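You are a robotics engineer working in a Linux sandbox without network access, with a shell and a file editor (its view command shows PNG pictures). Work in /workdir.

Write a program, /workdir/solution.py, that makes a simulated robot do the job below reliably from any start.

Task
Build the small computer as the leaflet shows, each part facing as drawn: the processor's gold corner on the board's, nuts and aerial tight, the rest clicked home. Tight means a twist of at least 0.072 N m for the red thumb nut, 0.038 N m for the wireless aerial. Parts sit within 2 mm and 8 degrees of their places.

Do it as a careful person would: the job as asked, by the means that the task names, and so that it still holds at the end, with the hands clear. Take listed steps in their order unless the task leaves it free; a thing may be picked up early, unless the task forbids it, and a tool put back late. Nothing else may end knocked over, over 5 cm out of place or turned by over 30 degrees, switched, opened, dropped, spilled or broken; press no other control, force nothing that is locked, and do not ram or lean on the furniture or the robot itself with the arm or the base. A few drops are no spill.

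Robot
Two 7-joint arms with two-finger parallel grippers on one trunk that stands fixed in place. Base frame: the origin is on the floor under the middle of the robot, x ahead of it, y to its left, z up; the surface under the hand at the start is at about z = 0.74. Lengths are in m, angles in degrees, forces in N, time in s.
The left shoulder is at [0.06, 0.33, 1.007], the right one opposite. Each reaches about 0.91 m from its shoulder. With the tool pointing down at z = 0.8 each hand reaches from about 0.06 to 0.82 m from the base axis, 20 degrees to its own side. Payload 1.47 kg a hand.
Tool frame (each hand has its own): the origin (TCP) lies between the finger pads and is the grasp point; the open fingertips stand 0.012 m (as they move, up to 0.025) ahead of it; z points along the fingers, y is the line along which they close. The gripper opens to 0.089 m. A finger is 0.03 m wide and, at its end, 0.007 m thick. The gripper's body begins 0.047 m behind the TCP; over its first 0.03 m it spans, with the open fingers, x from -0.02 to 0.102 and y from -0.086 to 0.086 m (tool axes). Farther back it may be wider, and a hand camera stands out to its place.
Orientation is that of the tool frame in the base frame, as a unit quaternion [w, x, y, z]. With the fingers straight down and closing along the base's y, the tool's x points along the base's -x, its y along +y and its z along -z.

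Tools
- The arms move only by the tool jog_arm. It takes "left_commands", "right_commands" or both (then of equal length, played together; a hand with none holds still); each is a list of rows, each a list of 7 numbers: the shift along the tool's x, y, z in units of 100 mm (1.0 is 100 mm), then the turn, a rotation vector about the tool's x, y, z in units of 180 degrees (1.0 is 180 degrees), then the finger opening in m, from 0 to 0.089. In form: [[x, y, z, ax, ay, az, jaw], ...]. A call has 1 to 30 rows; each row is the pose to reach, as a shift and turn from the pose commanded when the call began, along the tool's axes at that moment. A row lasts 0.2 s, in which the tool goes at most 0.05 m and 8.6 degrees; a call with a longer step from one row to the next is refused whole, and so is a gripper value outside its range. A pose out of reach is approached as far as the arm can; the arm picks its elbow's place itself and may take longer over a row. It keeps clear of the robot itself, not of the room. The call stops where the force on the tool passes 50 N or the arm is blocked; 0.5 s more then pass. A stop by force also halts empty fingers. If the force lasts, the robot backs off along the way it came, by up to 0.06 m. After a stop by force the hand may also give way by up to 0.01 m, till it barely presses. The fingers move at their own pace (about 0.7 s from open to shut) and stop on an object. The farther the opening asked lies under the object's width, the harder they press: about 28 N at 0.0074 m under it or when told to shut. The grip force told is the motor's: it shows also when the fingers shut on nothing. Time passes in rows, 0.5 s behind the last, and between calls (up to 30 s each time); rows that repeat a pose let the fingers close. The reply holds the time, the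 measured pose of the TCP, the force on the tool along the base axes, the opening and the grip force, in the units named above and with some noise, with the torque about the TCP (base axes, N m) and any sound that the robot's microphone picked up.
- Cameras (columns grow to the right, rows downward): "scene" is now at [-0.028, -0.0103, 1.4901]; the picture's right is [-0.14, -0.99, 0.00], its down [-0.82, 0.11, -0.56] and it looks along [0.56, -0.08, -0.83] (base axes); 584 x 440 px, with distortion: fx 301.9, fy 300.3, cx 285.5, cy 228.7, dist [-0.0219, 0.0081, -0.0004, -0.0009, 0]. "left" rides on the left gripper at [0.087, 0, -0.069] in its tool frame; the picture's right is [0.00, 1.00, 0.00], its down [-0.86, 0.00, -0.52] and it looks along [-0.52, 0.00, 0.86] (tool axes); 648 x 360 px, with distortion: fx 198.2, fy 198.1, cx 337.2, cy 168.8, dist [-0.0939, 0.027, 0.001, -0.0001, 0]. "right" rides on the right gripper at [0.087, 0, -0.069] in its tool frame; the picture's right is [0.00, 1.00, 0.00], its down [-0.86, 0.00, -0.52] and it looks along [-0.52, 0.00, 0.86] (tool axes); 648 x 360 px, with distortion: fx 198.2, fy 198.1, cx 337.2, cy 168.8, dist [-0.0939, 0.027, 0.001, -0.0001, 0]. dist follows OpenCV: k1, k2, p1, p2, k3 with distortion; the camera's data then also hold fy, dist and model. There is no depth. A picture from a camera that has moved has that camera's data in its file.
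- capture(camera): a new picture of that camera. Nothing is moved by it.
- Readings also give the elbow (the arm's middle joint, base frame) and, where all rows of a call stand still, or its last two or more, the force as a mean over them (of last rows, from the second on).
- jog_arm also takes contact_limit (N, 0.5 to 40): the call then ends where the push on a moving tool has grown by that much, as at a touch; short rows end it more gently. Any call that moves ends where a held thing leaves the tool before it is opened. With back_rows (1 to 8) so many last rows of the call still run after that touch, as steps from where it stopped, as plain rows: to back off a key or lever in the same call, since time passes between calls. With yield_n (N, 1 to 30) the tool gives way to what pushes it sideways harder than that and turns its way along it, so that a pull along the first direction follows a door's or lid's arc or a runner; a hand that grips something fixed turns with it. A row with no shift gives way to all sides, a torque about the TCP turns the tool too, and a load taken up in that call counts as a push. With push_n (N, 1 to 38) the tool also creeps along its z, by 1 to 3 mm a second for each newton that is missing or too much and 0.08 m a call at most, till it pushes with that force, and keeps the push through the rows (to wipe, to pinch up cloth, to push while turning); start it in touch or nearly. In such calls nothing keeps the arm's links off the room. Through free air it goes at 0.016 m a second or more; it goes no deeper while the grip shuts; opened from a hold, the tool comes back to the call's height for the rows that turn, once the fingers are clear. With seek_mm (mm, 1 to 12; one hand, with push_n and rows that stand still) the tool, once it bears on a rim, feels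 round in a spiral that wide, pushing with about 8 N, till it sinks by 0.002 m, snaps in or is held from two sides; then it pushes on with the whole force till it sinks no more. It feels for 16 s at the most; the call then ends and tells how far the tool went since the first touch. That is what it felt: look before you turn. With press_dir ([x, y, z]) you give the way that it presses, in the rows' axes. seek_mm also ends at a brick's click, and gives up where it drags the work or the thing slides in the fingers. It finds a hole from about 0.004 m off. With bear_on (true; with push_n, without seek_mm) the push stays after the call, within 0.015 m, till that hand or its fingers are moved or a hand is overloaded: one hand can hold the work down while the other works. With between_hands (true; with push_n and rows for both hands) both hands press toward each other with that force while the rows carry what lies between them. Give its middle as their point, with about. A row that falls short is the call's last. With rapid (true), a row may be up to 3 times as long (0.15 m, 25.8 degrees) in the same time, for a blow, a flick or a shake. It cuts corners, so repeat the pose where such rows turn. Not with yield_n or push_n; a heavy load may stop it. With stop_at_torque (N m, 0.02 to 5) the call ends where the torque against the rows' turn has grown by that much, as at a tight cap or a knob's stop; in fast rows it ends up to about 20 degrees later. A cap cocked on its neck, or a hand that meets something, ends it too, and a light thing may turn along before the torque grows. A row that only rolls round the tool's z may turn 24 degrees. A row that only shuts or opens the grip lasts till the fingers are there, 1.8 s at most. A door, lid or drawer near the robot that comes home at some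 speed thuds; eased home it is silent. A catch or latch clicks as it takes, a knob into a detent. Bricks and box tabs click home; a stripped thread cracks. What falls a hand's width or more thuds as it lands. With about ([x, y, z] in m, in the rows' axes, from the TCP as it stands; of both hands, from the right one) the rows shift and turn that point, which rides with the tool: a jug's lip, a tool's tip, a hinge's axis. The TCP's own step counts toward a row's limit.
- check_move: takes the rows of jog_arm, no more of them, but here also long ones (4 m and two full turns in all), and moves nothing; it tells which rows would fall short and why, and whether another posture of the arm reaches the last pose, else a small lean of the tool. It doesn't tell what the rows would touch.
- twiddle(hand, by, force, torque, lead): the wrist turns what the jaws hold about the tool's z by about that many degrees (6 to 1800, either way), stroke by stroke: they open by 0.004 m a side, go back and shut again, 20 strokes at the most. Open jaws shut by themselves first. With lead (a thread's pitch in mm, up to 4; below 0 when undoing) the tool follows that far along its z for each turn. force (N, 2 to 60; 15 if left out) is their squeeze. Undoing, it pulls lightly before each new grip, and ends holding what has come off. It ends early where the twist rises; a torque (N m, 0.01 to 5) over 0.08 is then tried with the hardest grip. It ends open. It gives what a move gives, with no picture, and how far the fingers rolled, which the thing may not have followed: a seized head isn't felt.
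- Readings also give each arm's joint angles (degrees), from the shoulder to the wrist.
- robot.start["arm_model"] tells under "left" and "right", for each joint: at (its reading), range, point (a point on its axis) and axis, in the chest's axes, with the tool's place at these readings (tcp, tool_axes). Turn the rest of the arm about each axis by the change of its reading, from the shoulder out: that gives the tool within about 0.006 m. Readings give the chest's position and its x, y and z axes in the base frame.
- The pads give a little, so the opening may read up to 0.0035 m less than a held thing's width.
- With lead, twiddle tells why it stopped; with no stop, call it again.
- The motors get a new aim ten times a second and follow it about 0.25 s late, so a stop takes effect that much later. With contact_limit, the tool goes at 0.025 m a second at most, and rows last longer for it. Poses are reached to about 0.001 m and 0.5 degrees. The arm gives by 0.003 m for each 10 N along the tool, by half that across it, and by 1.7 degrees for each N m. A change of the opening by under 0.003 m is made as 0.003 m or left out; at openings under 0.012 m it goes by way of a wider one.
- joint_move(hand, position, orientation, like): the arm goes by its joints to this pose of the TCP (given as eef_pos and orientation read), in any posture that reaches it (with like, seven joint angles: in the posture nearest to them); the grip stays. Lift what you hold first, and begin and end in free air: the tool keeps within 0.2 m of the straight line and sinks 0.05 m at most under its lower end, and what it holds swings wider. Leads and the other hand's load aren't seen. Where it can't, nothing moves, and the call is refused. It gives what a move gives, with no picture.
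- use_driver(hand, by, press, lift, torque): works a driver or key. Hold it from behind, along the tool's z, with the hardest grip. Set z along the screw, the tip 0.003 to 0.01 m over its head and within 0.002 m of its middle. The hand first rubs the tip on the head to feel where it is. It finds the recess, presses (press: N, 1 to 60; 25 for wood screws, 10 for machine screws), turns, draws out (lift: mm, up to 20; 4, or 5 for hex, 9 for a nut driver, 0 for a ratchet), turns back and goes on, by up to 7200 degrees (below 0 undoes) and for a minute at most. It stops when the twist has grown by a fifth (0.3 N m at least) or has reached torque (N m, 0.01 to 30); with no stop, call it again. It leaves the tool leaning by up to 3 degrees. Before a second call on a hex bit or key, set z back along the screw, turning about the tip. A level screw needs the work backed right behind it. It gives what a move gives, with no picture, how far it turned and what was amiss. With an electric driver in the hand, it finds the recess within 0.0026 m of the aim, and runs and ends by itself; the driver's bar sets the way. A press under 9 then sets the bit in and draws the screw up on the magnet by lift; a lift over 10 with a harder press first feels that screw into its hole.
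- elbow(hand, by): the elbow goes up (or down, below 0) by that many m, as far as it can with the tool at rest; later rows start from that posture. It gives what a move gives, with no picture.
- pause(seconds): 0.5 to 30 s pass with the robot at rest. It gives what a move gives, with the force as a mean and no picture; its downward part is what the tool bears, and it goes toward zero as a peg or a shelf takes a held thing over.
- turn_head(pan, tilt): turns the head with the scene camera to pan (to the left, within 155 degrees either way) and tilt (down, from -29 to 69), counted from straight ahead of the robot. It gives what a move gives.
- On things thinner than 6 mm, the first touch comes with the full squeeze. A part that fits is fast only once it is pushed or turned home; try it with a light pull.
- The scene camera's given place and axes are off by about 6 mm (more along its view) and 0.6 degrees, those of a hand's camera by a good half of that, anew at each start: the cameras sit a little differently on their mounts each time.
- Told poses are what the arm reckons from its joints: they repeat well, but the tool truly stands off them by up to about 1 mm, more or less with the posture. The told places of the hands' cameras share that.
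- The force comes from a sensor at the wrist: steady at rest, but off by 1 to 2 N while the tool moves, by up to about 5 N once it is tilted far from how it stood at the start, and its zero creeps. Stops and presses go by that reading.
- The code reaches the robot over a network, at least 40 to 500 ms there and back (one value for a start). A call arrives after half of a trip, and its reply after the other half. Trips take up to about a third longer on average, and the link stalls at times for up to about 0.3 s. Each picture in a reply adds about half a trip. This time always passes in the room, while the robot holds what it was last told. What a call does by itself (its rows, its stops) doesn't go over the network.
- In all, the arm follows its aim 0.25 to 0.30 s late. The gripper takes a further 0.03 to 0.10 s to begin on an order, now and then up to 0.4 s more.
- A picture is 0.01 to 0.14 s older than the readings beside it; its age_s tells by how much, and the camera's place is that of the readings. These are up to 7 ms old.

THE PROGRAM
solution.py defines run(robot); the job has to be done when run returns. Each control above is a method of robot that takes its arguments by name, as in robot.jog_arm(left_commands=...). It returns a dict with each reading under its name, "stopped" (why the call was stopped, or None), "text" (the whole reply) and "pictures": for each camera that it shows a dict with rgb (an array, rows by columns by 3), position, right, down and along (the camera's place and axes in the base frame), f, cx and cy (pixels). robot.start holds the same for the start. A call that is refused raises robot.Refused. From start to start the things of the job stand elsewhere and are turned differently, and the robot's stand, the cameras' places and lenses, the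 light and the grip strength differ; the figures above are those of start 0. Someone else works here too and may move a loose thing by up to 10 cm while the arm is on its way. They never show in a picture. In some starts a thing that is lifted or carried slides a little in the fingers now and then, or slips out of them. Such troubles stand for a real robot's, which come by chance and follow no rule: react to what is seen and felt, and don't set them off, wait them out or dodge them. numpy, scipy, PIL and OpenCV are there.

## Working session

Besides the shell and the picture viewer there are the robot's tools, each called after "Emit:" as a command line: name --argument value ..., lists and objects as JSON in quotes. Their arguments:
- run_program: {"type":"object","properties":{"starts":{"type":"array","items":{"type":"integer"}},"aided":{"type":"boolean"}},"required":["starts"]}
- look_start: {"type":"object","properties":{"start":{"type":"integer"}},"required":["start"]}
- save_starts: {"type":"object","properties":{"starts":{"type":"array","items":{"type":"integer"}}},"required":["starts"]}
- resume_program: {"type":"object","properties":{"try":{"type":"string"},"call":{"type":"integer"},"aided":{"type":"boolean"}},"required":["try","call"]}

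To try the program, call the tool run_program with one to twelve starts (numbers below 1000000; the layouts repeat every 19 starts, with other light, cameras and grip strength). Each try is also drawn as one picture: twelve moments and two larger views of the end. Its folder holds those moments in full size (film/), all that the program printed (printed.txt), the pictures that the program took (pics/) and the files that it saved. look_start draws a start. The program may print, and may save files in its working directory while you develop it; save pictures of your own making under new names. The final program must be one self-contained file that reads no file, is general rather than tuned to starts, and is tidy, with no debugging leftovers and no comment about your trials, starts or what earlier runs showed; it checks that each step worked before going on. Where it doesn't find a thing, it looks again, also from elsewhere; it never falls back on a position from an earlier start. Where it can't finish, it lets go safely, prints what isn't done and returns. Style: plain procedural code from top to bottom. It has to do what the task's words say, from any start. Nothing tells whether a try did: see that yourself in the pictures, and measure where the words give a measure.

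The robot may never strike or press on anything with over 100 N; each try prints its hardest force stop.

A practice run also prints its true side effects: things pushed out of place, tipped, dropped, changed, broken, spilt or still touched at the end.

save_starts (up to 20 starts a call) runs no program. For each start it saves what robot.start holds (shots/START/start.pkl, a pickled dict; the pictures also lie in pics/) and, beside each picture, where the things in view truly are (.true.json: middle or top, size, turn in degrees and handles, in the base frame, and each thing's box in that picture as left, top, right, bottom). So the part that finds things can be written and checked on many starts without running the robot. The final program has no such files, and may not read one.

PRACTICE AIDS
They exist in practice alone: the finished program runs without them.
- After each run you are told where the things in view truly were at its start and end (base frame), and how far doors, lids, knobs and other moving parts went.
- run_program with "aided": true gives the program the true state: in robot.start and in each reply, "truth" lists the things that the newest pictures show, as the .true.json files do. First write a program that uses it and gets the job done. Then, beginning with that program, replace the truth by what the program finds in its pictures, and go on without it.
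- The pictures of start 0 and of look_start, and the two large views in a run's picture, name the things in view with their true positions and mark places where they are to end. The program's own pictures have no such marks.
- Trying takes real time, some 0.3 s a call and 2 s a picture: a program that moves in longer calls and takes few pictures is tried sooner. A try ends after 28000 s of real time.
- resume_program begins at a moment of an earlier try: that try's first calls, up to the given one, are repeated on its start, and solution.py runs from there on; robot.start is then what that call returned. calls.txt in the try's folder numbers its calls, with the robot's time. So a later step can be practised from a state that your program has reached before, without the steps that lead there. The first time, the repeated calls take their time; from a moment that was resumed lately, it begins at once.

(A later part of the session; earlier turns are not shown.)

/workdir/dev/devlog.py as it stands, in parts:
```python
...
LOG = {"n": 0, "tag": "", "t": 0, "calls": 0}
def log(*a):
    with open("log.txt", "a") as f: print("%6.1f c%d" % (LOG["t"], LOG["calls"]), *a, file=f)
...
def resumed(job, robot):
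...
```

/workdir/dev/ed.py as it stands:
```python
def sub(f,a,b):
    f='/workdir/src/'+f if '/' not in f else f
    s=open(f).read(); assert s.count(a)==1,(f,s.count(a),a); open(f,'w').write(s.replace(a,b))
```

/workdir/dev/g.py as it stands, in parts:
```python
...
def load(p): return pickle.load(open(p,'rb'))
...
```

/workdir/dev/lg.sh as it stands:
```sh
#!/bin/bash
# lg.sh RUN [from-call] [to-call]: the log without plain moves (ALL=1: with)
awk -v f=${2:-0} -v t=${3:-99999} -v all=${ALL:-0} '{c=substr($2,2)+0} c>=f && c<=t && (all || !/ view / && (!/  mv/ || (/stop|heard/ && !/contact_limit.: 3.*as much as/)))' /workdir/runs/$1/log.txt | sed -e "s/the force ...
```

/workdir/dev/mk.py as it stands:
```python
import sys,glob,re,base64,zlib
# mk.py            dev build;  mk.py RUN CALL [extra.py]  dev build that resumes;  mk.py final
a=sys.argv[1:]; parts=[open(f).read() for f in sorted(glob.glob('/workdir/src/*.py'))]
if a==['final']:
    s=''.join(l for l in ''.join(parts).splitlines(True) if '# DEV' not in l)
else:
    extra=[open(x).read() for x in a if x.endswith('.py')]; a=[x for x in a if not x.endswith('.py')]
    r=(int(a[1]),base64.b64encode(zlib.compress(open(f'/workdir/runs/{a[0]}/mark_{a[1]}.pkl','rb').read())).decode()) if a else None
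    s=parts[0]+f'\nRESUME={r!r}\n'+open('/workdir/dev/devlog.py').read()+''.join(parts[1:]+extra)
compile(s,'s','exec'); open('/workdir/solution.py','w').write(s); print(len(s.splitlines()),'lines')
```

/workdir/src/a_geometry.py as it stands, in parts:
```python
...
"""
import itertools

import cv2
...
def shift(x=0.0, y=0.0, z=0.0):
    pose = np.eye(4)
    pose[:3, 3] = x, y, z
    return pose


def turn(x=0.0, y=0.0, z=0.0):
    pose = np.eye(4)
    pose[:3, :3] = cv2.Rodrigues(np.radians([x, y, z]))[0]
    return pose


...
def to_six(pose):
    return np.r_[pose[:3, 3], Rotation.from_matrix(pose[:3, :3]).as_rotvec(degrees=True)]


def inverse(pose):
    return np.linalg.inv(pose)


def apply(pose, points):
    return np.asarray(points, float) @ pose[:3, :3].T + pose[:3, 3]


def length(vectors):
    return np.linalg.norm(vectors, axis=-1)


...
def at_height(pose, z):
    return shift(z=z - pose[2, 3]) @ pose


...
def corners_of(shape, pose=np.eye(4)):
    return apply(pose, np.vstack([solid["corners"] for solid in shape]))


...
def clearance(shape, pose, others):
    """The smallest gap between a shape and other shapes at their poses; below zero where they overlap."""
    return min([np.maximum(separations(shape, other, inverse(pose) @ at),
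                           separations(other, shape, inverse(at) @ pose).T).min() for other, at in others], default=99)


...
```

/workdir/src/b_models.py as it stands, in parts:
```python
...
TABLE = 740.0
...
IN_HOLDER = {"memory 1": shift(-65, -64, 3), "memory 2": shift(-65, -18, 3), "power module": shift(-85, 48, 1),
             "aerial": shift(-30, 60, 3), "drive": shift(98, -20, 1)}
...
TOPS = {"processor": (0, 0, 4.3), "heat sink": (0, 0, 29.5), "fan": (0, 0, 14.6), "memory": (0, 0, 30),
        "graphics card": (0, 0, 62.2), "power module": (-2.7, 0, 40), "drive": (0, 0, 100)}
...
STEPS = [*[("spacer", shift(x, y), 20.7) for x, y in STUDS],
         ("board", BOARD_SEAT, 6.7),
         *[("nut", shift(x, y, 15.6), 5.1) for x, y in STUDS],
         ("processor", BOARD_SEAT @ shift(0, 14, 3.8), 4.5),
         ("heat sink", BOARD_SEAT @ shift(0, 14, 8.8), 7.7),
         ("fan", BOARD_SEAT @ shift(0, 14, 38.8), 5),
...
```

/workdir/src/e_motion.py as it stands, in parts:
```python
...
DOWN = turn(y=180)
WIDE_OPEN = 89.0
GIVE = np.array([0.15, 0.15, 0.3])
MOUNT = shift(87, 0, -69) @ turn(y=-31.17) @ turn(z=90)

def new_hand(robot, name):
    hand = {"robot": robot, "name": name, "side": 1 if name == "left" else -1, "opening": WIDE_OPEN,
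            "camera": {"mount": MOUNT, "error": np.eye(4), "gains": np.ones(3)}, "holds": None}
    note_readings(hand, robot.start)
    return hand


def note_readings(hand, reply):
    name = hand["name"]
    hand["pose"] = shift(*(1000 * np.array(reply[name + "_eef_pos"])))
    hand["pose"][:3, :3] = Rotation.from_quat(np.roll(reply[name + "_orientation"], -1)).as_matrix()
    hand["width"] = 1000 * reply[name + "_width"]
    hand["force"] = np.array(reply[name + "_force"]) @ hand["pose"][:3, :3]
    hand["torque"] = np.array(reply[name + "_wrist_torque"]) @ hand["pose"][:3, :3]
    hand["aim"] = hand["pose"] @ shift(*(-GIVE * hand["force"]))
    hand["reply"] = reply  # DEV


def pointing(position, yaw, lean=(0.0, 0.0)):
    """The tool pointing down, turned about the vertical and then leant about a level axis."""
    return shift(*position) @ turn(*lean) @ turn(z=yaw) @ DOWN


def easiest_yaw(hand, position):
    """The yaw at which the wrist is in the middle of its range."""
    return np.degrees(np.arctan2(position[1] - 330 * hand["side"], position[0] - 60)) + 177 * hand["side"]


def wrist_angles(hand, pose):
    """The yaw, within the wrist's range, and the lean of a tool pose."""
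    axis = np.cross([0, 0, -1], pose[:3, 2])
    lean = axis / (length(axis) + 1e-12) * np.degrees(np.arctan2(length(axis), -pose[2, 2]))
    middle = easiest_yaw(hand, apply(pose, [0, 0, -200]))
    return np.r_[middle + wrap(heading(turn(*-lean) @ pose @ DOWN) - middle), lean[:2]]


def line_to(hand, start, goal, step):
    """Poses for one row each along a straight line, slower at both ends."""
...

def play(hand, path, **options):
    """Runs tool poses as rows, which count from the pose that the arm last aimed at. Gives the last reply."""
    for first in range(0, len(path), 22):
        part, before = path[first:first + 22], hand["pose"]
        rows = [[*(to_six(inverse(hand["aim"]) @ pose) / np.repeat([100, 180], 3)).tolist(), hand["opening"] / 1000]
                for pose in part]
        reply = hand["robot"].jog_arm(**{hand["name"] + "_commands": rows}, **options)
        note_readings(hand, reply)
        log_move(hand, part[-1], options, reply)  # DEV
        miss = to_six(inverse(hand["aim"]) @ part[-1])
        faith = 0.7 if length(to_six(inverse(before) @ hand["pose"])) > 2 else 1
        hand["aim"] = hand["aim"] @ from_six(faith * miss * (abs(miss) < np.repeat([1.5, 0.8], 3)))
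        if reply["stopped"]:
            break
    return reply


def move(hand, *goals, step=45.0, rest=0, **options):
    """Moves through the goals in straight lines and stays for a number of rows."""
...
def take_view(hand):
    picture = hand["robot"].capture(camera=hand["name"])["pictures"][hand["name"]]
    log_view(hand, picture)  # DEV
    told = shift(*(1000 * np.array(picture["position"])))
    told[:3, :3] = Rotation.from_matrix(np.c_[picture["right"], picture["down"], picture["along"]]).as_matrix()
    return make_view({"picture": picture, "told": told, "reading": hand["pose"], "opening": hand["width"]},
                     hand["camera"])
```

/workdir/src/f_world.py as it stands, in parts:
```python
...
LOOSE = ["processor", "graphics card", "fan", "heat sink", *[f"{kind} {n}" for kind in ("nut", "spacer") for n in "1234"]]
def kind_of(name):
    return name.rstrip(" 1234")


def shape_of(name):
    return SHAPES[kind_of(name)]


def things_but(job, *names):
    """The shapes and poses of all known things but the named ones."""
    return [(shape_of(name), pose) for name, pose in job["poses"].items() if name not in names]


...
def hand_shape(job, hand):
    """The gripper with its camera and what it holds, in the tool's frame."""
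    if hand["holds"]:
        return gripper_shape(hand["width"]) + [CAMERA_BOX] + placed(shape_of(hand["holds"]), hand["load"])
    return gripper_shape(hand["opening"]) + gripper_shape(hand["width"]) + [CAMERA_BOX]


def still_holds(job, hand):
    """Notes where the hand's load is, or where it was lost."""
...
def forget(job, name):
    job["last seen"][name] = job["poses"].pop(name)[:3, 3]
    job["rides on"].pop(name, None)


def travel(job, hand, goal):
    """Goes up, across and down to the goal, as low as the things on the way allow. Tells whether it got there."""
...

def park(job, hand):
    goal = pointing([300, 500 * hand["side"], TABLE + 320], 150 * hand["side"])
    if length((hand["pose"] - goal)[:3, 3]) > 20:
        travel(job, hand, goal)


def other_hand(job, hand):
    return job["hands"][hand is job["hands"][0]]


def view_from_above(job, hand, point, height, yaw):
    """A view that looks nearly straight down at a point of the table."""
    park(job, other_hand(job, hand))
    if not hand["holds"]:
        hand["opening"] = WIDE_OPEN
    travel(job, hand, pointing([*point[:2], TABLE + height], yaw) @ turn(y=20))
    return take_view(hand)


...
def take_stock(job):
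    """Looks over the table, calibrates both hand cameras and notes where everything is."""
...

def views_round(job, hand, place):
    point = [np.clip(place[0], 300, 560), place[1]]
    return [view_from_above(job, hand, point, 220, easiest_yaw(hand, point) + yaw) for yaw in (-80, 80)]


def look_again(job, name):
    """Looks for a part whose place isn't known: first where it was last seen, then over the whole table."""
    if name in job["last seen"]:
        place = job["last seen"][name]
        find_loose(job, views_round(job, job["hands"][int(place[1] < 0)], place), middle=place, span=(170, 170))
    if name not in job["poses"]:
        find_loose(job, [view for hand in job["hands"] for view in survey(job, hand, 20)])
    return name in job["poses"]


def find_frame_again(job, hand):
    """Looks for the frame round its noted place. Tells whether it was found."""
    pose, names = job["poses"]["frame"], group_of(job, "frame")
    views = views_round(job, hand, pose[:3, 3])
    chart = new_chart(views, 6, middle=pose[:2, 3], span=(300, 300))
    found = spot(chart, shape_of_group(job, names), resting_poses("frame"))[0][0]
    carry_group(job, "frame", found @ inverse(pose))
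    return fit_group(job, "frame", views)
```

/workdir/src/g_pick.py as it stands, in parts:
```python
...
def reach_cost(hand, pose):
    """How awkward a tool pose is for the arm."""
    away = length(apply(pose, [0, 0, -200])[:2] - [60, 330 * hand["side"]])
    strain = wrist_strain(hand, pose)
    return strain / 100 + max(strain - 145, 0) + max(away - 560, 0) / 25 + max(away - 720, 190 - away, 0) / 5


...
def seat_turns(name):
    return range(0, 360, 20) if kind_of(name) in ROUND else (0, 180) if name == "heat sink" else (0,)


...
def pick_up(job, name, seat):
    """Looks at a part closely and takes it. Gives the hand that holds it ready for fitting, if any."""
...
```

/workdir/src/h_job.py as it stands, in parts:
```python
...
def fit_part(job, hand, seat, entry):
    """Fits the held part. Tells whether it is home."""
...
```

View /workdir/pics/a.png

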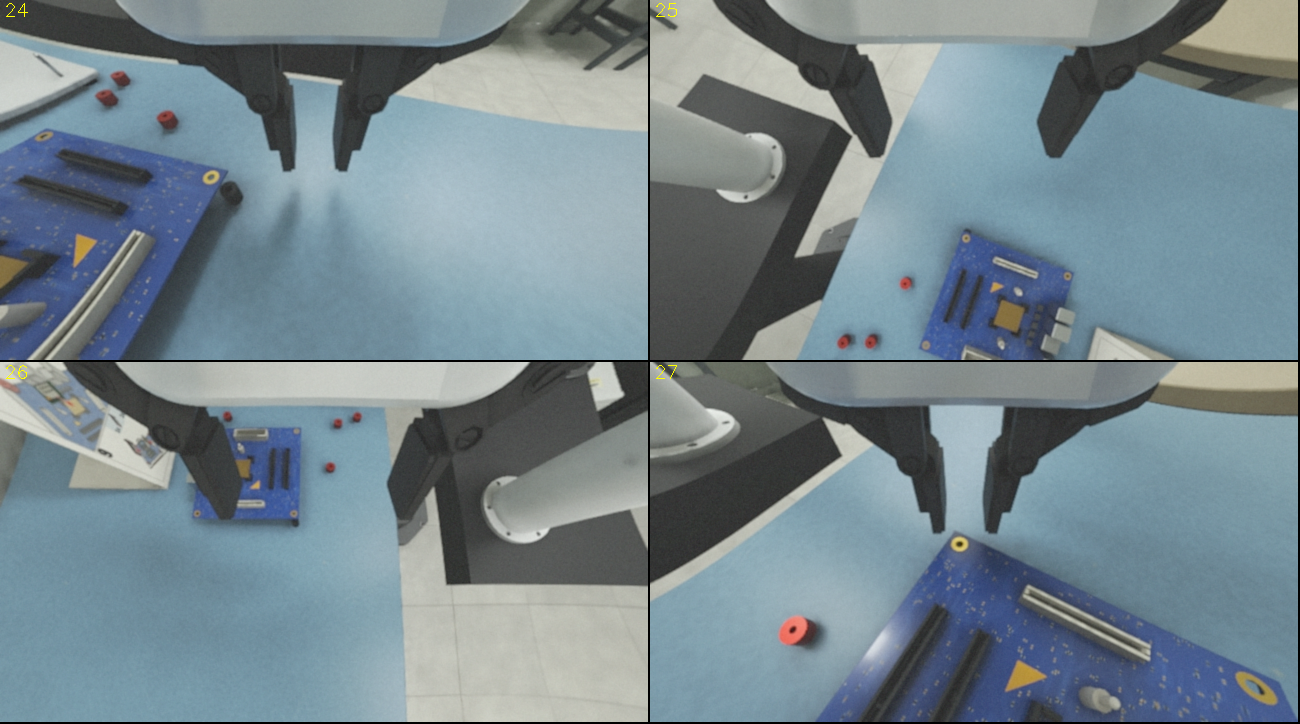

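```bash
cd /workdir && cat > dev/joints.py <<'E'
import re,sys,glob,numpy as np
np.set_printoptions(suppress=True,precision=0,linewidth=200)
def get(r,h,k): return np.array([eval(x) for x in re.findall(h+'_'+k+r': (\[.*\])',open(f'/workdir/runs/{r}/texts.txt').read())])
if __name__=='__main__':
  for r in sys.argv[2:]:
    for h in ('left','right'):
        q=get(r,h,'joint angles'); p=get(r,h,'eef_pos')*1000; e=get(r,h,'elbow')*1000
        print(r,h,'min',q.min(0),'max',q.max(0),'elbow z',e[:,2].min().round())
        if sys.argv[1]==h:
            last=None
            for a,b,c in zip(q,p,e):
                if last is None or np.linalg.norm(b-last)>120: print('  ',b,a,c); last=b
E
python3 dev/joints.py right 021_start8 021_start6; python3 dev/joints.py left 021_start1; python3 dev/joints.py x 021_start{0,2,7}
```

```text
021_start8 left min [ -54.  -53. -121.   96.  -57.   22. -175.] max [149.  34.  68. 181.  32.  89. 120.] elbow z 1220.0
021_start8 right min [ -12.  -82. -124.   96.  -83.   41. -122.] max [176.  31.   3. 138.  32. 114. 104.] elbow z 1047.0
   [ 300. -500. 1060.] [-12. -38. -16. 133. -10.  84. -54.] [ -82. -315. 1268.]
   [ 330. -360. 1050.] [ 12. -42. -24. 137.   4.  84. -97.] [ -91. -384. 1257.]
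   [ 561. -360. 1050.] [  19.    8.  -34.   96.   24.   84. -109.] [ 151. -330. 1291.]
   [ 560.  -99. 1050.] [ 34.   9. -18.  96.  24.  71. -81.] [ 148. -291. 1289.]
   [ 330. -100. 1049.] [ 39. -34.  -7. 138.  14.  65. -62.] [ -30. -411. 1279.]
   [388. 125. 872.] [  52.   23.    3.  103.   -1.   54. -122.] [ 159. -200. 1256.]
   [ 300. -500. 1059.] [ 56. -76. -43. 128. -46. 114.  -9.] [ -62. -578. 1117.]
   [ 587. -168.  883.] [ 144.  -39. -114.  102.  -40.   65.   75.] [ 251. -411. 1220.]
   [406. 121. 853.] [175. -74. -90.  97. -74.  88.  10.] [ 344. -300. 1090.]
021_start6 left min [-142.  -77. -129.   95.  -61.   -6. -175.] max [160.  63. 138. 178.  39. 102. 130.] elbow z 1104.0
021_start6 right min [  -9.  -85.  -92.   82.  -76.   23. -124.] max [101.  44.   5. 170.  38. 114.  98.] elbow z 1043.0
   [ 300. -500. 1060.] [ -9. -39. -18. 133. -12.  84. -52.] [ -85. -323. 1267.]
   [ 330. -360. 1050.] [ 15. -43. -26. 137.   2.  84. -96.] [ -93. -395. 1254.]
   [ 561. -360. 1049.] [  22.    8.  -38.   96.   24.   83. -110.] [ 150. -328. 1291.]
   [ 560. -100. 1050.] [ 37.   9. -22.  96.  24.  72. -81.] [ 147. -289. 1289.]
   [ 330. -100. 1050.] [ 44. -34. -11. 138.  12.  65. -60.] [ -21. -423. 1278.]
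   [443. 144. 873.] [  53.   32.   -3.   89.    2.   59. -124.] [ 181. -172. 1228.]
   [ 301. -481. 1050.] [ 57. -75. -42. 131. -45. 112.  -6.] [ -61. -578. 1119.]
   [ 291. -352.  824.] [ 51. -69. -66. 169. -63.  74.  43.] [ -69. -567. 1133.]
   [445. 161. 840.] [ 75.  42. -32.  85.  24.  60.  33.] [ 144. -117. 1197.]
   [ 383. -316.  885.] [ 55. -35. -52. 152. -32.  56. -76.] [  13. -470. 1265.]
   [444. 161. 889.] [ 74.  37. -30.  82.  20.  66.  35.] [ 146. -132. 1212.]
   [ 301. -499. 1060.] [ 47. -68. -43. 129. -41. 107. -16.] [ -88. -543. 1153.]
   [ 346. -220.  814.] [ 92. -54. -76. 158. -67.  61. -17.] [ 119. -558. 1190.]
   [308. -71. 870.] [ 96. -74. -92. 163. -72.  32. -21.] [ 143. -605. 1084.]
   [ 301. -500. 1060.] [ 48. -68. -43. 129. -42. 107. -16.] [ -87. -546. 1150.]
   [525. -66. 889.] [ 80.  28. -57. 108.  27.  59.  11.] [ 133. -177. 1252.]
   [435.  97. 836.] [ 89.  37. -48. 102.  33.  56.  22.] [ 103. -126. 1219.]
   [ 535. -120.  893.] [ 73.  22. -54. 112.  21.  56. -20.] [ 141. -211. 1268.]
   [509.  44. 863.] [  61.   30.  -25.   97.   15.   56. -105.] [ 171. -177. 1237.]
   [ 457. -247.  904.] [ 27.  -8. -15. 136.  -2.  51.  14.] [  75. -337. 1304.]
   [400.  37. 880.] [ 42.  12.   5. 118.  -1.  51.  43.] [ 138. -252. 1284.]
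021_start1 left min [  -8. -116.  -87.   96.  -86.   21. -151.] max [119.  29.  38. 181.  34. 116. 135.] elbow z 883.0
   [ 446.  124. 1009.] [  41.   -8.  -12.  118.   -2.   69. -151.] [  76.  331. 1304.]
   [ 330.  360. 1050.] [ 10. -41. -24. 137.   4.  84. -98.] [ -91.  379. 1259.]
   [ 560.  360. 1050.] [  17.    8.  -32.   96.   24.   83. -109.] [ 149.  332. 1291.]
   [ 560.   99. 1049.] [ 32.   9. -16.  96.  23.  71. -80.] [ 148.  292. 1289.]
   [ 330.  100. 1049.] [ 39. -34.  -7. 138.  14.  66. -62.] [ -30.  410. 1279.]
   [ 299.  500. 1060.] [  2. -42. -26. 133. -17.  86. -46.] [-100.  358. 1256.]
   [422.  56. 871.] [  52.    4.  -16.  129.    2.   47. -124.] [ 116.  280. 1295.]
   [483. 200. 829.] [ 35.   7. -18. 134.   4.  39.  -1.] [ 141.  293. 1291.]
   [316.  -9. 817.] [ 49.   6.   4. 137.  -1.  37. -68.] [ 112.  265. 1293.]
   [267. 196. 830.] [ 30. -33.   4. 171.   3.  42.   1.] [ -42.  383. 1282.]
   [470. -30. 817.] [ 35.  25.   7. 110.  -4.  45. -14.] [ 197.  227. 1250.]
   [309. 471. 830.] [ -8. -24. -24. 164. -15.  39.  12.] [ -18.  340. 1294.]
   [490. 124. 834.] [ 22.  12.   4. 126.  -1.  42.  29.] [ 163.  285. 1283.]
   [310. 236. 814.] [ 20. -24.   0. 169.   0.  35. -10.] [  -6.  354. 1296.]
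   [380. 330. 785.] [  4.  -6.  -4. 159.  -1.  26.   1.] [  83.  332. 1304.]
   [397.   5. 810.] [ 24.  14.  20. 129.  -8.  38. 132.] [ 163.  265. 1279.]
   [244. 325. 844.] [ 10. -60. -12. 180. -12.  60.  10.] [-164.  378. 1197.]
   [318. -10. 818.] [119.  16. -66. 136.  23.  40.  69.] [  54.  220. 1284.]
   [212. 399. 830.] [ 16. -88. -57. 180. -57.  88.  46.] [-209.  452. 1045.]
021_start1 right min [  18.  -57. -158.   97.  -25.   54. -142.] max [133.  62. -34. 138.  66.  90.  77.] elbow z 1137.0
021_start0 left min [ -36.  -50. -125.   57.  -48.   22. -169.] max [126.  66.  60. 166.  61.  92. 118.] elbow z 1089.0
021_start0 right min [   0.  -58. -158.   80.  -27.   20. -115.] max [139.  64.  10. 159. 101.  91. 106.] elbow z 1111.0
021_start2 left min [  34.  -94. -129.   81.  -90.   -0. -158.] max [176. -23. -35. 160.  32. 126. 149.] elbow z 990.0
021_start2 right min [   6.  -64. -160.   87.  -39.   25. -141.] max [133.  62.  -2. 167.  65. 104. 176.] elbow z 1145.0
021_start7 left min [-127.  -74.  -76.   67.  -38.   22. -176.] max [ 87.  55. 155. 175.  75.  89. 100.] elbow z 1080.0
021_start7 right min [  17.  -57. -159.   89.  -25.   56. -143.] max [147.  79. -34. 138.  65.  97.  80.] elbow z 1075.0
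```

```bash
cd /workdir && W=150 dev/lg.sh 021_start2 328 340; cat > dev/reach.py <<'E'
import pickle,numpy as np
from scipy.spatial.transform import Rotation as R
np.set_printoptions(suppress=True,precision=1,linewidth=200)
m=pickle.load(open('/workdir/shots/0/start.pkl','rb'))['arm_model']['left']
def fk(q):
    P=1000*np.array(m['point']+[m['tcp']]); A=np.array(m['axis']); T=np.array(m['tool_axes']).T
    for i in range(7):
        r=R.from_rotvec(A[i]*np.radians(q[i]-m['at'][i])); P[i+1:]=P[i]+r.apply(P[i+1:]-P[i]); T=r.as_matrix()@T
        if i<6: A[i+1:]=r.apply(A[i+1:])
    return P,A,T
P,A,T=fk([0]*7); print(P,A,T,sep='\n')
for j4 in (0,10,20,30,45,60,90,120,150,160,170,175,181):
    P,A,T=fk([0,0,0,j4,0,0,0]); print(j4,np.linalg.norm(P[5]-P[0]).round(), np.degrees(np.arccos(abs(A[4]@(P[5]-P[0]))/np.linalg.norm(P[5]-P[0]))).round())
E
python3 dev/reach.py
```

```text
c329 group frame [-0.3 0.0 0.8 -0.2 0.2 0.0] e0.85
c329 seated memory 2 [0.0 -0.1 0. -1.2 0.1 0.2] e0.5 c0.60
c329 MARK step 14 graphics card
c329 plan graphics card right cost 9.8 65.7 [-171.8 1.8 0.2] [21.1 -3. 37.2]
c332 fit graphics card [-0.8 -1.1 -1.1 -0.2 0.0 0.2] e0.6 c0.82
c332 plan graphics card right cost 8.6 65.7 [-171.6 1.5 0.2] [21.1 -3. 37.2]
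c334 closed graphics card 66.0 65.7 [0.3 -0.3 -0.6 -0.2 0.1 0.0] [-0.2 -0.0 -0.6]
c338 load graphics card [0.1 -0.0 3.9 0.0 -0.4 -0.0] e0.6 c0.8 66.0
c340 meeting [-2.5 -0.2 2.2 0.0 -0.3 0.0] 0.6539125225869413
[[ 60.  330.    0. ]
 [ 60.  330.    0. ]
 [ 60.  330.  293. ]
 [112.5 330.  293. ]
 [ 35.1 330.  635.6]
 [ 35.1 330.  635.6]
 [-40.9 330.  732.6]
 [-40.8 329.9 882.4]]
[[ 0.  0. -1.]
 [ 0.  1.  0.]
 [-0. -0. -1.]
 [ 0.  1. -0.]
 [-0.  0. -1.]
 [ 0.  1.  0.]
 [-0.  0. -1.]]
[[-1. -0.  0.]
 [ 0. -1. -0.]
 [ 0. -0.  1.]]
0 636.0 2.0
10 645.0 7.0
20 649.0 11.0
30 648.0 16.0
45 637.0 23.0
60 615.0 30.0
90 542.0 43.0
120 431.0 56.0
150 293.0 67.0
160 243.0 69.0
170 191.0 71.0
175 165.0 70.0
181 134.0 69.0
```

```bash
cd /workdir && python3 - <<'E'
import sys; sys.path.insert(0,'dev')
from ed import sub
sub('e_motion.py','''    hand["width"] = 1000 * reply[name + "_width"]
''','''    hand["width"], hand["joints"] = 1000 * reply[name + "_width"], reply[name + "_joint angles"]
''')
sub('e_motion.py','''def play(hand, path, **options):
    """Runs tool poses as rows, which count from the pose that the arm last aimed at. Gives the last reply."""
    for first in range(0, len(path), 22):
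        part, before = path[first:first + 22], hand["pose"]
        rows = [[*(to_six(inverse(hand["aim"]) @ pose) / np.repeat([100, 180], 3)).tolist(), hand["opening"] / 1000]
                for pose in part]
        reply = hand["robot"].jog_arm(**{hand["name"] + "_commands": rows}, **options)
''','''def rows_for(hand, path):
    """Tool poses as the argument of a call; rows count from the pose that the arm last aimed at."""
    steps = [to_six(inverse(hand["aim"]) @ pose) / np.repeat([100, 180], 3) for pose in path]
    return {hand["name"] + "_commands": [[*step.tolist(), hand["opening"] / 1000] for step in steps]}


def reaches(hand, *goals):
    """Whether the arm can go through the goals from where it is."""
    path = []
    for start, goal in zip((hand["aim"], *goals), goals):
        line = line_to(hand, start, goal, 45)
        path += line[::-1 - len(line) * len(goals) // 28][::-1]
    try:
        reply = hand["robot"].check_move(**rows_for(hand, path))
    except hand["robot"].Refused:
        return False
    log("check", reply["text"])  # DEV
    return not reply.get(hand["name"] + " hand would fall short")


def play(hand, path, **options):
    """Runs tool poses as rows. Gives the last reply."""
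    for first in range(0, len(path), 22):
        part, before = path[first:first + 22], hand["pose"]
        reply = hand["robot"].jog_arm(**rows_for(hand, part), **options)
''')
sub('f_world.py','''def park(job, hand):
    goal = pointing([300, 500 * hand["side"], TABLE + 320], 150 * hand["side"])
    if length((hand["pose"] - goal)[:3, 3]) > 20:
        travel(job, hand, goal)
''','''def twisted(hand):
    """Whether the upper arm or the forearm has rolled far from its easy posture."""
    return max(abs(hand["joints"][2]), abs(hand["joints"][4])) > 40


def park(job, hand):
    """Takes the hand out of the way and untwists its arm."""
    goal = pointing([300, 500 * hand["side"], TABLE + 320], 180 * hand["side"])
    if length((hand["pose"] - goal)[:3, 3]) > 20 and travel(job, hand, goal) and twisted(hand):
        orientation = np.roll(Rotation.from_matrix(goal[:3, :3]).as_quat(), 1)
        with contextlib.suppress(hand["robot"].Refused):
            note_readings(hand, hand["robot"].joint_move(hand=hand["name"], position=(goal[:3, 3] / 1000).tolist(),
                                                         orientation=orientation.tolist(), like=EASY_POSTURE))
        log("untwisted", hand["joints"])  # DEV


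def make_ready(job, hand):
    park(job, other_hand(job, hand))
    if twisted(hand):
        park(job, hand)
''')
sub('a_geometry.py','import itertools\n','import contextlib\nimport itertools\n')
sub('e_motion.py','WIDE_OPEN = 89.0\n','WIDE_OPEN = 89.0\nEASY_POSTURE = [-35, -37, 0, 134, 0, 83, -35]\n')
sub('f_world.py','''def views_round(job, hand, place):
    point = [np.clip(place[0], 300, 560), place[1]]
    return [view_from_above(job, hand, point, 220, easiest_yaw(hand, point) + yaw) for yaw in (-80, 80)]
''','''def views_round(job, hand, place, height):
    """Views of a place from four sides, with the tool at a height over it or as near to that as there is room."""
    make_ready(job, hand)
    if not hand["holds"]:
        hand["opening"] = WIDE_OPEN
    out = np.r_[place[:2] - hand["shoulder"], 0]
    point = place + out * (np.clip(length(out), 240, 640) / length(out) - 1) + [0, 0, height]
    shape, others, views = hand_shape(job, hand), things_but(job, hand["holds"]), []
    yaws = easiest_yaw(hand, point) + np.array([-135, -45, 45, 135])
    for yaw in yaws[::-1] if wrist_angles(hand, hand["pose"])[0] > yaws.mean() else yaws:
        tool = pointing(point, yaw)
        while clearance(shape, tool, others) < 18:
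            tool = shift(z=10) @ tool
        travel(job, hand, tool)
        views.append(take_view(hand))
    return views
''')
sub('f_world.py','views_round(job, job["hands"][int(place[1] < 0)], place)','views_round(job, job["hands"][int(place[1] < 0)], place, 200)')
sub('f_world.py','views_round(job, hand, pose[:3, 3])','views_round(job, hand, pose[:3, 3], 200)')
sub('e_motion.py','''    hand = {"robot": robot, "name": name, "side": 1 if name == "left" else -1, "opening": WIDE_OPEN,
''','''    side = 1 if name == "left" else -1
    hand = {"robot": robot, "name": name, "side": side, "shoulder": np.array([60, 330 * side]), "opening": WIDE_OPEN,
''')
sub('g_pick.py','''        park(job, other_hand(job, hand))
        hand["opening"] = min''','''        make_ready(job, hand)
        hand["opening"] = min''')
E
cat > dev/x3.py <<'E'


TRUE = {'board':'mainboard','processor':'processor','spacer':'spacer','nut':'nut','memory':'memory','heat sink':'sink','fan':'fan','power module':'power','graphics card':'graphics','drive':'drive','aerial':'aerial'}
def run(robot):
    job = {"hands": [new_hand(robot, "left"), new_hand(robot, "right")], "poses": {}, "rides on": {}, "last seen": {}}
    job = resumed(job, robot)
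    rng = np.random.default_rng(int(1e4 * abs(sum(robot.start["left_eef_pos"]))))
    take_stock(job)
    gone = set()
    for number, (kind, seat, entry) in enumerate(STEPS):
        LOG["tag"] = "x"
        name = [name for name in [*LOOSE, *IN_HOLDER, "board"] if kind_of(name) == kind and job["rides on"].get(name) != "frame" and name not in gone][0]
        hand = name in job["poses"] and pick_up(job, name, seat)
        gone.add(name)
        if not hand: continue
        fit = number in (0, 2, 4) or (kind in TOPS and rng.random() < 0.25 and {"heat sink": "processor", "fan": "heat sink"}.get(kind, "board") in job["rides on"] and kind not in ("memory", "graphics card", "power module", "drive")) or number == 1
        if fit and fit_part(job, hand, seat, entry): continue
        if hand["holds"]:
            yaw = min(seat_turns(name), key=lambda yaw: reach_cost(hand, job["poses"]["frame"] @ seat @ turn(z=yaw) @ inverse(hand["load"])))
            goal = shift(z=entry + 14) @ job["poses"]["frame"] @ seat @ turn(z=yaw) @ inverse(hand["load"])
            u = rng.random()
            if u > 0.65: travel(job, hand, goal)
            elif u > 0.25:
                line = line_to(hand, hand["aim"], goal, 20); tool = at_height(line[rng.integers(len(line))], goal[2, 3] + 10)
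                while clearance(hand_shape(job, hand), tool, things_but(job, name)) < 18: tool = shift(z=10) @ tool
                travel(job, hand, tool)
        if hand["holds"]:
            hand["opening"] = min(hand["width"] + 4, 89); still_holds(job, dict(hand, opening=0)); hand["holds"] = None; forget(job, name)
            d = rng.normal(size=2) * 1.0
            for _ in range(2): play(hand, [shift(*(d * k), 3 * k) @ hand["aim"] for k in range(1, 6)])
            move(hand, shift(z=60) @ hand["aim"])
        place = np.r_[job["last seen"][name][:2], TABLE]
        hand = job["hands"][int(place[1] < 0)]
        LOG["tag"] = "wide_" + name.replace(" ", "_"); log("DROPPED", name, place)
        first = LOG["n"]; views_round(job, hand, place, 200)
        import glob
        ts = [t for n in range(first, LOG["n"]) for t in pickle.load(open(glob.glob("snap_%03d_*" % n)[0], "rb"))["truth"] or [] if TRUE[kind] in t["name"]]
        known = [corners_of(shape_of(n), p).mean(0) for n, p in job["poses"].items() if kind_of(n) == kind] + LOG.setdefault("old" + kind, [])
        ts = [t for t in ts if all(length(1000 * np.array(t["centre"]) - k) > 8 for k in known)]
        if ts:
            t = min(ts, key=lambda t: length(1000 * np.array(t["centre"]) - place)); place = 1000 * np.array(t["centre"]); LOG["old" + kind].append(place); log("TRUE", t)
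            LOG["tag"] = "close_" + name.replace(" ", "_")
            if place[2] > 730: views_round(job, hand, place, max(60, 1000 * t["foot_top_z"][1] - place[2] + 35))
        else: log("TRUE unseen")
E
python3 dev/mk.py dev/x3.py
```

```text
1463 lines
```

Emit:
run_program --starts '[9,10,11,12,13,14]' --aided true

```text
start 9: the program ran to its end; ended at 1269 s after 518 calls; force stops 0; side effects: none; picture: runs/022_start9/film.png
truly, at the start (base frame, m): open computer frame middle [0.382, -0.025, 0.757], turned -90.0 degrees; blue mainboard middle [0.432, 0.23, 0.781], turned -90.0 degrees; new processor middle [0.272, -0.205, 0.756], turned -90.0 degrees; black spacer middle [0.392, 0.364, 0.747], turned -93.0 degrees; black spacer middle [0.306, 0.15, 0.747], turned 46.0 degrees; black spacer middle [0.302, 0.336, 0.747], turned 25.0 degrees; black spacer middle [0.256, 0.228, 0.747], turned 165.0 degrees; red thumb nut middle [0.422, 0.125, 0.746], turned -96.0 degrees; red thumb nut middle [0.518, 0.147, 0.746], turned 58.0 degrees; red thumb nut middle [0.54, 0.251, 0.746], turned -86.0 degrees; red thumb nut middle [0.3, 0.286, 0.746], turned 30.0 degrees; short memory module middle [0.363, -0.235, 0.761], turned -90.0 degrees; short memory module middle [0.409, -0.235, 0.761], turned -90.0 degrees; finned heat sink middle [0.233, -0.358, 0.757], turned 147.0 degrees; small cooling fan middle [0.427, -0.501, 0.747], turned -60.0 degrees; yellow power module middle [0.475, -0.215, 0.764], turned -90.0 degrees
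truly, at the end (base frame, m): open computer frame middle [0.377, -0.015, 0.757], turned -90.0 degrees; blue mainboard middle [0.379, 0.007, 0.782], turned -89.0 degrees; new processor middle [0.392, 0.007, 0.773], turned -89.0 degrees; black spacer middle [0.301, -0.072, 0.759], turned 134.0 degrees; black spacer middle [0.299, 0.081, 0.759], turned 157.0 degrees; black spacer middle [0.271, 0.312, 0.746], turned -50.0 degrees; black spacer middle [0.455, -0.072, 0.759], turned 156.0 degrees; red thumb nut middle [0.422, 0.125, 0.746], turned -104.0 degrees; red thumb nut middle [0.455, -0.071, 0.778], turned 61.0 degrees; red thumb nut middle [0.453, 0.083, 0.778], turned -112.0 degrees; red thumb nut middle [0.238, 0.152, 0.747], turned 45.0 degrees; short memory module middle [0.339, 0.007, 0.789], turned -89.0 degrees; short memory module middle [0.385, -0.143, 0.762], turned -66.0 degrees; finned heat sink middle [0.222, -0.351, 0.757], turned 151.0 degrees; yellow power module middle [0.382, -0.056, 0.8], turned -89.0 degrees; red graphics card middle [0.256, 0.111, 0.754], turned -39.0 degrees

start 10: the program ran to its end; ended at 963 s after 407 calls; force stops 0; side effects: none; picture: runs/022_start10/film.png
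truly, at the start (base frame, m): open computer frame middle [0.477, -0.023, 0.757], turned -91.0 degrees; blue mainboard middle [0.532, 0.23, 0.781], turned -90.0 degrees; new processor middle [0.372, -0.205, 0.756], turned -90.0 degrees; black spacer middle [0.532, 0.328, 0.747], turned -156.0 degrees; black spacer middle [0.505, 0.371, 0.747], turned 61.0 degrees; black spacer middle [0.393, 0.374, 0.747], turned 153.0 degrees; black spacer middle [0.626, 0.045, 0.747], turned 92.0 degrees; red thumb nut middle [0.346, -0.012, 0.746], turned -31.0 degrees; red thumb nut middle [0.68, 0.236, 0.746], turned -144.0 degrees; red thumb nut middle [0.338, 0.183, 0.746], turned -110.0 degrees; red thumb nut middle [0.323, 0.069, 0.746], turned -121.0 degrees; short memory module middle [0.463, -0.235, 0.761], turned -90.0 degrees; short memory module middle [0.509, -0.235, 0.761], turned -90.0 degrees; finned heat sink middle [0.364, -0.28, 0.757], turned 7.0 degrees; small cooling fan middle [0.346, -0.414, 0.747], turned -17.0 degrees; yellow power module middle [0.575, -0.215, 0.764], turned -90.0 degrees
truly, at the end (base frame, m):

start 11: the program ran to its end; ended at 891 s after 416 calls; force stops 0; side effects: none; picture: runs/022_start11/film.png
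truly, at the start (base frame, m): open computer frame middle [0.379, -0.045, 0.757], turned -172.0 degrees; blue mainboard middle [0.432, 0.23, 0.781], turned -90.0 degrees; new processor middle [0.272, -0.205, 0.756], turned -90.0 degrees; black spacer middle [0.241, 0.17, 0.747], turned -30.0 degrees; black spacer middle [0.317, 0.231, 0.747], turned -77.0 degrees; black spacer middle [0.261, 0.248, 0.747], turned -98.0 degrees; black spacer middle [0.302, 0.339, 0.747], turned -101.0 degrees; red thumb nut middle [0.303, 0.128, 0.746], turned -156.0 degrees; red thumb nut middle [0.354, 0.391, 0.746], turned 121.0 degrees; red thumb nut middle [0.435, 0.115, 0.746], turned 172.0 degrees; red thumb nut middle [0.223, 0.123, 0.746], turned -111.0 degrees; short memory module middle [0.363, -0.235, 0.761], turned -90.0 degrees; short memory module middle [0.409, -0.235, 0.761], turned -90.0 degrees; finned heat sink middle [0.28, -0.311, 0.757], turned 4.0 degrees; small cooling fan middle [0.338, -0.473, 0.747], turned -44.0 degrees; yellow power module middle [0.475, -0.215, 0.764], turned -90.0 degrees
truly, at the end (base frame, m):

start 12: the program ran to its end; ended at 1081 s after 519 calls; force stops 0; side effects: none; picture: runs/022_start12/film.png
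truly, at the start (base frame, m): open computer frame middle [0.431, -0.013, 0.757], turned -84.0 degrees; blue mainboard middle [0.482, 0.23, 0.781], turned -90.0 degrees; new processor middle [0.322, -0.205, 0.756], turned -90.0 degrees; black spacer middle [0.286, -0.081, 0.747], turned 102.0 degrees; black spacer middle [0.595, 0.05, 0.747], turned 0.0 degrees; black spacer middle [0.28, 0.104, 0.747], turned 169.0 degrees; black spacer middle [0.266, 0.324, 0.747], turned 8.0 degrees; red thumb nut middle [0.593, 0.255, 0.746], turned -162.0 degrees; red thumb nut middle [0.424, 0.352, 0.746], turned -167.0 degrees; red thumb nut middle [0.265, 0.176, 0.746], turned -45.0 degrees; red thumb nut middle [0.293, 0.263, 0.746], turned -20.0 degrees; short memory module middle [0.413, -0.235, 0.761], turned -90.0 degrees; short memory module middle [0.459, -0.235, 0.761], turned -90.0 degrees; finned heat sink middle [0.361, -0.452, 0.757], turned 95.0 degrees; small cooling fan middle [0.283, -0.427, 0.747], turned 68.0 degrees; yellow power module middle [0.525, -0.215, 0.764], turned -90.0 degrees
truly, at the end (base frame, m): open computer frame middle [0.431, -0.013, 0.757], turned -84.0 degrees; blue mainboard middle [0.429, 0.007, 0.782], turned -83.0 degrees; new processor middle [0.327, -0.2, 0.756], turned -92.0 degrees; black spacer middle [0.514, -0.061, 0.759], turned 126.0 degrees; black spacer middle [0.361, -0.079, 0.759], turned -88.0 degrees; red thumb nut middle [0.562, 0.311, 0.746], turned -167.0 degrees; red thumb nut middle [0.378, -0.01, 0.777], turned 156.0 degrees; red thumb nut middle [0.313, 0.13, 0.746], turned -28.0 degrees; red thumb nut middle [0.292, 0.264, 0.746], turned -27.0 degrees; short memory module middle [0.389, 0.002, 0.786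], turned -83.0 degrees; short memory module middle [0.398, -0.081, 0.786], turned -86.0 degrees; finned heat sink middle [0.424, -0.013, 0.794], turned 96.0 degrees; small cooling fan middle [0.48, 0.012, 0.794], turned -83.0 degrees; yellow power module middle [0.487, -0.146, 0.76], turned -85.0 degrees; red graphics card middle [0.34, -0.351, 0.75], turned -32.0 degrees; slim system drive middle [0.396, -0.342, 0.76], turned -120.0 degrees

start 13: the program ran to its end; ended at 1098 s after 512 calls; force stops 0; side effects: none; picture: runs/022_start13/film.png
truly, at the start (base frame, m): open computer frame middle [0.504, 0.023, 0.757], turned 28.0 degrees; blue mainboard middle [0.532, 0.28, 0.781], turned -90.0 degrees; new processor middle [0.372, -0.155, 0.756], turned -90.0 degrees; black spacer middle [0.311, 0.305, 0.747], turned 50.0 degrees; black spacer middle [0.313, 0.144, 0.747], turned -157.0 degrees; black spacer middle [0.399, 0.286, 0.747], turned -44.0 degrees; black spacer middle [0.318, 0.216, 0.747], turned 152.0 degrees; red thumb nut middle [0.322, 0.253, 0.746], turned -103.0 degrees; red thumb nut middle [0.384, 0.344, 0.746], turned 178.0 degrees; red thumb nut middle [0.361, 0.248, 0.746], turned 60.0 degrees; red thumb nut middle [0.414, 0.2, 0.746], turned -14.0 degrees; short memory module middle [0.463, -0.185, 0.761], turned -90.0 degrees; short memory module middle [0.509, -0.185, 0.761], turned -90.0 degrees; finned heat sink middle [0.361, -0.275, 0.757], turned -41.0 degrees; small cooling fan middle [0.512, -0.423, 0.747], turned 50.0 degrees; yellow power module middle [0.575, -0.165, 0.764], turned -90.0 degrees
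truly, at the end (base frame, m): open computer frame middle [0.504, 0.023, 0.757], turned 28.0 degrees; blue mainboard middle [0.484, 0.014, 0.782], turned 28.0 degrees; black spacer middle [0.304, 0.32, 0.746], turned 18.0 degrees; black spacer middle [0.454, -0.091, 0.759], turned 171.0 degrees; black spacer middle [0.591, -0.019, 0.759], turned -55.0 degrees; red thumb nut middle [0.497, 0.057, 0.774], turned 146.0 degrees; red thumb nut middle [0.388, 0.337, 0.748], turned -148.0 degrees; red thumb nut middle [0.493, 0.202, 0.746], turned -12.0 degrees; red thumb nut middle [0.415, 0.2, 0.746], turned 8.0 degrees; short memory module middle [0.501, -0.021, 0.789], turned 28.0 degrees; short memory module middle [0.512, -0.035, 0.782], turned 28.0 degrees; finned heat sink middle [0.483, 0.023, 0.798], turned 24.0 degrees; small cooling fan middle [0.484, 0.032, 0.821], turned 30.0 degrees; yellow power module middle [0.555, -0.012, 0.797], turned 2.0 degrees; red graphics card middle [0.598, -0.294, 0.751], turned -133.0 degrees; slim system drive middle [0.621, -0.189, 0.752], turned 150.0 degrees

start 14: the program ran to its end; ended at 1291 s after 554 calls; force stops 0; side effects: none; picture: runs/022_start14/film.png
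truly, at the start (base frame, m): open computer frame middle [0.42, -0.029, 0.757], turned -91.0 degrees; blue mainboard middle [0.482, 0.23, 0.781], turned -90.0 degrees; new processor middle [0.322, -0.205, 0.756], turned -90.0 degrees; black spacer middle [0.595, 0.067, 0.747], turned 9.0 degrees; black spacer middle [0.246, 0.052, 0.747], turned 68.0 degrees; black spacer middle [0.337, 0.226, 0.747], turned 36.0 degrees; black spacer middle [0.339, 0.148, 0.747], turned -85.0 degrees; red thumb nut middle [0.263, -0.064, 0.746], turned -26.0 degrees; red thumb nut middle [0.325, 0.179, 0.746], turned 81.0 degrees; red thumb nut middle [0.528, 0.133, 0.746], turned 124.0 degrees; red thumb nut middle [0.304, 0.121, 0.746], turned 89.0 degrees; short memory module middle [0.413, -0.235, 0.761], turned -90.0 degrees; short memory module middle [0.459, -0.235, 0.761], turned -90.0 degrees; finned heat sink middle [0.29, -0.296, 0.757], turned -93.0 degrees; small cooling fan middle [0.348, -0.469, 0.747], turned -60.0 degrees; yellow power module middle [0.525, -0.215, 0.764], turned -90.0 degrees
truly, at the end (base frame, m): open computer frame middle [0.42, -0.029, 0.757], turned -91.0 degrees; blue mainboard middle [0.42, -0.009, 0.782], turned -90.0 degrees; new processor middle [0.402, -0.002, 0.774], turned -90.0 degrees; black spacer middle [0.497, -0.087, 0.759], turned -1.0 degrees; black spacer middle [0.344, 0.068, 0.759], turned -143.0 degrees; black spacer middle [0.488, 0.149, 0.746], turned 5.0 degrees; black spacer middle [0.343, -0.086, 0.759], turned -135.0 degrees; red thumb nut middle [0.263, -0.064, 0.746], turned -40.0 degrees; red thumb nut middle [0.497, -0.071, 0.775], turned -9.0 degrees; red thumb nut middle [0.517, 0.108, 0.746], turned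 133.0 degrees; red thumb nut middle [0.285, 0.109, 0.746], turned 62.0 degrees; short memory module middle [0.375, -0.101, 0.774], turned -86.0 degrees; short memory module middle [0.46, -0.235, 0.761], turned -90.0 degrees; finned heat sink middle [0.402, -0.032, 0.795], turned -95.0 degrees; small cooling fan middle [0.432, 0.006, 0.801], turned -85.0 degrees; yellow power module middle [0.427, -0.074, 0.799], turned -89.0 degrees
```

```bash
cd /workdir; for s in 9 10 11 12 13 14; do echo "== $s  reach $(grep -c 'out of reach' runs/022_start$s/texts.txt) untw $(grep -c untwisted runs/022_start$s/log.txt)"; grep -E "DROPPED|TRUE|LOST" runs/022_start$s/log.txt | sed -E "s/^ *[0-9.]+ //; s/\{'name'.*'centre': //; s/'size': [^]]*\], //; s/, 'foot.*//; s/'//g; s/ 740\. *\]/]/; s/\.[0-9]* +/ /g; s/c[0-9]+ TRUE/>/; s/DROPPED //; s/0\.//g; s/, yaw: [^,]*, tilt:/ t/" | tr '\n' ' '; echo; done; grep untwisted runs/022_start9/log.txt | head -5
```

```text
== 9  reach 0 untw 6
c93 spacer 4 [301 336.23] > [271, 312, 746] t 90 c136 nut 1 [303 1214] > [246, 144, 747] t 90 c163 nut 2 [422 125.77] > [422, 125, 746] t 0 c193 nut 3 [458 -81.57] > [459, -082, 778] t 0 c228 nut 4 [458 72.71] > [459, 072, 778] t 0 c256 processor [396 -4.57] > [397, -004, 773] t 7 c284 heat sink [ 232 -358 ] > [222, -351, 757] t 0 c321 fan [ 427 -502 ] > [431, -507, 747] t 0 c354 memory 1 [341 -4.73] > [344, -003, 79] t 7 c381 memory 2 [ 356 -102 ] > [373, -118, 778] t 95 c420 graphics card [322 1441] > [261, 105, 753] t 73 c453 power module [381 -68.95] > [386, -066, 8] t 17 c480 aerial [ 451 -128 ] > unseen c498 drive [ 342 -126 ] > [337, -195, 756] t 96 
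== 10  reach 0 untw 7
c99 spacer 4 [553 74.73] > [555, 073, 759] t 0 c137 nut 1 [322 701] > [322, 069, 746] t 0 c164 nut 2 [545 86.43] > unseen c185 nut 3 [527 -72.15] > unseen c208 nut 4 [464 120 ] > unseen c230 processor [ 406 -145 ] > unseen c248 heat sink [ 363 -279 ] > unseen c270 fan [491 -3.05] > unseen c292 memory 1 [ 451 -128 ] > unseen c312 memory 2 [ 460 -118 ] > unseen c341 graphics card [478 61.65] > unseen c363 power module [475 -67 ] > unseen c381 aerial [ 553 -153 ] > unseen c399 drive [ 436 -127 ] > unseen 
== 11  reach 0 untw 5
c101 spacer 4 [415 62.37] > [339, 177, 746] t 90 c147 nut 1 [351 391 ] > [353, 391, 746] t 0 c175 nut 2 [310 33 ] > unseen c195 nut 3 [ 333 -127 ] > unseen c243 processor [ 277 -197 ] > unseen c262 heat sink [400 -53.85] > unseen c283 fan [ 338 -473 ] > unseen c300 memory 1 [ 362 -234 ] > unseen c320 memory 2 [ 400 -125 ] > unseen c350 graphics card [461 -31.24] > unseen c373 power module [ 431 -162 ] > unseen c391 aerial [ 293 -133 ] > unseen c408 drive [ 407 -397 ] > unseen 
== 12  reach 1 untw 10
c107 spacer 4 [495 92.59] > [497, 092, 759] t 0 c156 nut 1 [292 263.85] > [292, 264, 746] t 0 c183 nut 2 [371 -9.85] > [378, -01, 777] t 46 c214 nut 3 [312 1339] > [313, 13, 746] t 0 c274 processor [ 321 -204 ] > [327, -2, 756] t 0 c302 heat sink [437 -21.33] > [422, -015, 794] t 20 c329 fan [443 9.07] > [48, 012, 794] t 126 c359 memory 1 [390 1.69] > [389, 002, 786] t 0 c393 memory 2 [397 -81.96] > [398, -081, 786] t 7 c434 graphics card [ 311 -260 ] > [34, -35, 75] t 90 c468 power module [ 484 -143 ] > [487, -146, 76] t 0 c493 aerial [ 513 -107 ] > unseen c511 drive [ 445 -332 ] > unseen 
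== 13  reach 0 untw 17
c114 spacer 4 [311 305.45] > [304, 32, 746] t 90 c170 nut 1 [384 344.45] > [388, 337, 748] t 47 c199 nut 2 [490 83.89] > [496, 056, 774] t 173 c226 nut 3 [513 124.03] > [493, 202, 746] t 180 c258 nut 4 [413 2047] > [415, 2, 746] t 0 c288 processor [482 26.38] > [481, 028, 775] t 11 c322 heat sink [482 26.45] > [484, 023, 798] t 3 c356 fan [482 26.61] > [482, 027, 823] t 3 c393 memory 1 [507 -20 ] > [505, -021, 791] t 10 c420 memory 2 [518 -42.47] > [513, -03, 789] t 62 c457 power module [553 -13.82] > [556, -012, 797] t 7 c487 aerial [574 -33.74] > unseen c504 drive [ 558 -165 ] > unseen 
== 14  reach 0 untw 9
c95 spacer 4 [336 226.25] > [337, 226, 747] t 0 c134 nut 1 [263 -64.05] > [263, -064, 746] t 0 c161 nut 2 [304 1222] > [305, 12, 746] t 0 c191 nut 3 [497 -86.45] > [497, -071, 774] t 96 c224 nut 4 [517 107.81] > [517, 108, 746] t 0 c292 processor [429 -16.79] > [411, -009, 778] t 13 c326 heat sink [412 -51.46] > [408, -05, 798] t 11 c364 fan [434 -9.16] > [432, -001, 8] t 53 c398 memory 1 [393 -93.71] > [375, -101, 775] t 89 c424 memory 2 [ 458 -235 ] > [46, -235, 761] t 3 c467 graphics card [312 215.42] > [338, 157, 748] t 90 c494 power module [419 -73.57] > [427, -076, 799] t 26 c525 aerial [ 490 -134 ] > unseen c546 drive [ 415 -254 ] > unseen 
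  74.0 c31 untwisted [-35.8, -36.3, 0.3, 133.7, 0.3, 82.8, -35.3]
 499.9 c205 untwisted [-35.9, -36.5, 0.3, 133.8, 0.4, 82.6, -35.9]
 534.5 c217 untwisted [-35.6, -36.4, 0.4, 133.9, 0.1, 82.5, -35.5]
 675.2 c275 untwisted [-36.0, -36.4, 0.4, 133.8, 0.4, 82.5, -35.5]
 700.6 c286 untwisted [-35.7, -36.2, 0.3, 133.6, 0.1, 82.7, -35.6]
```

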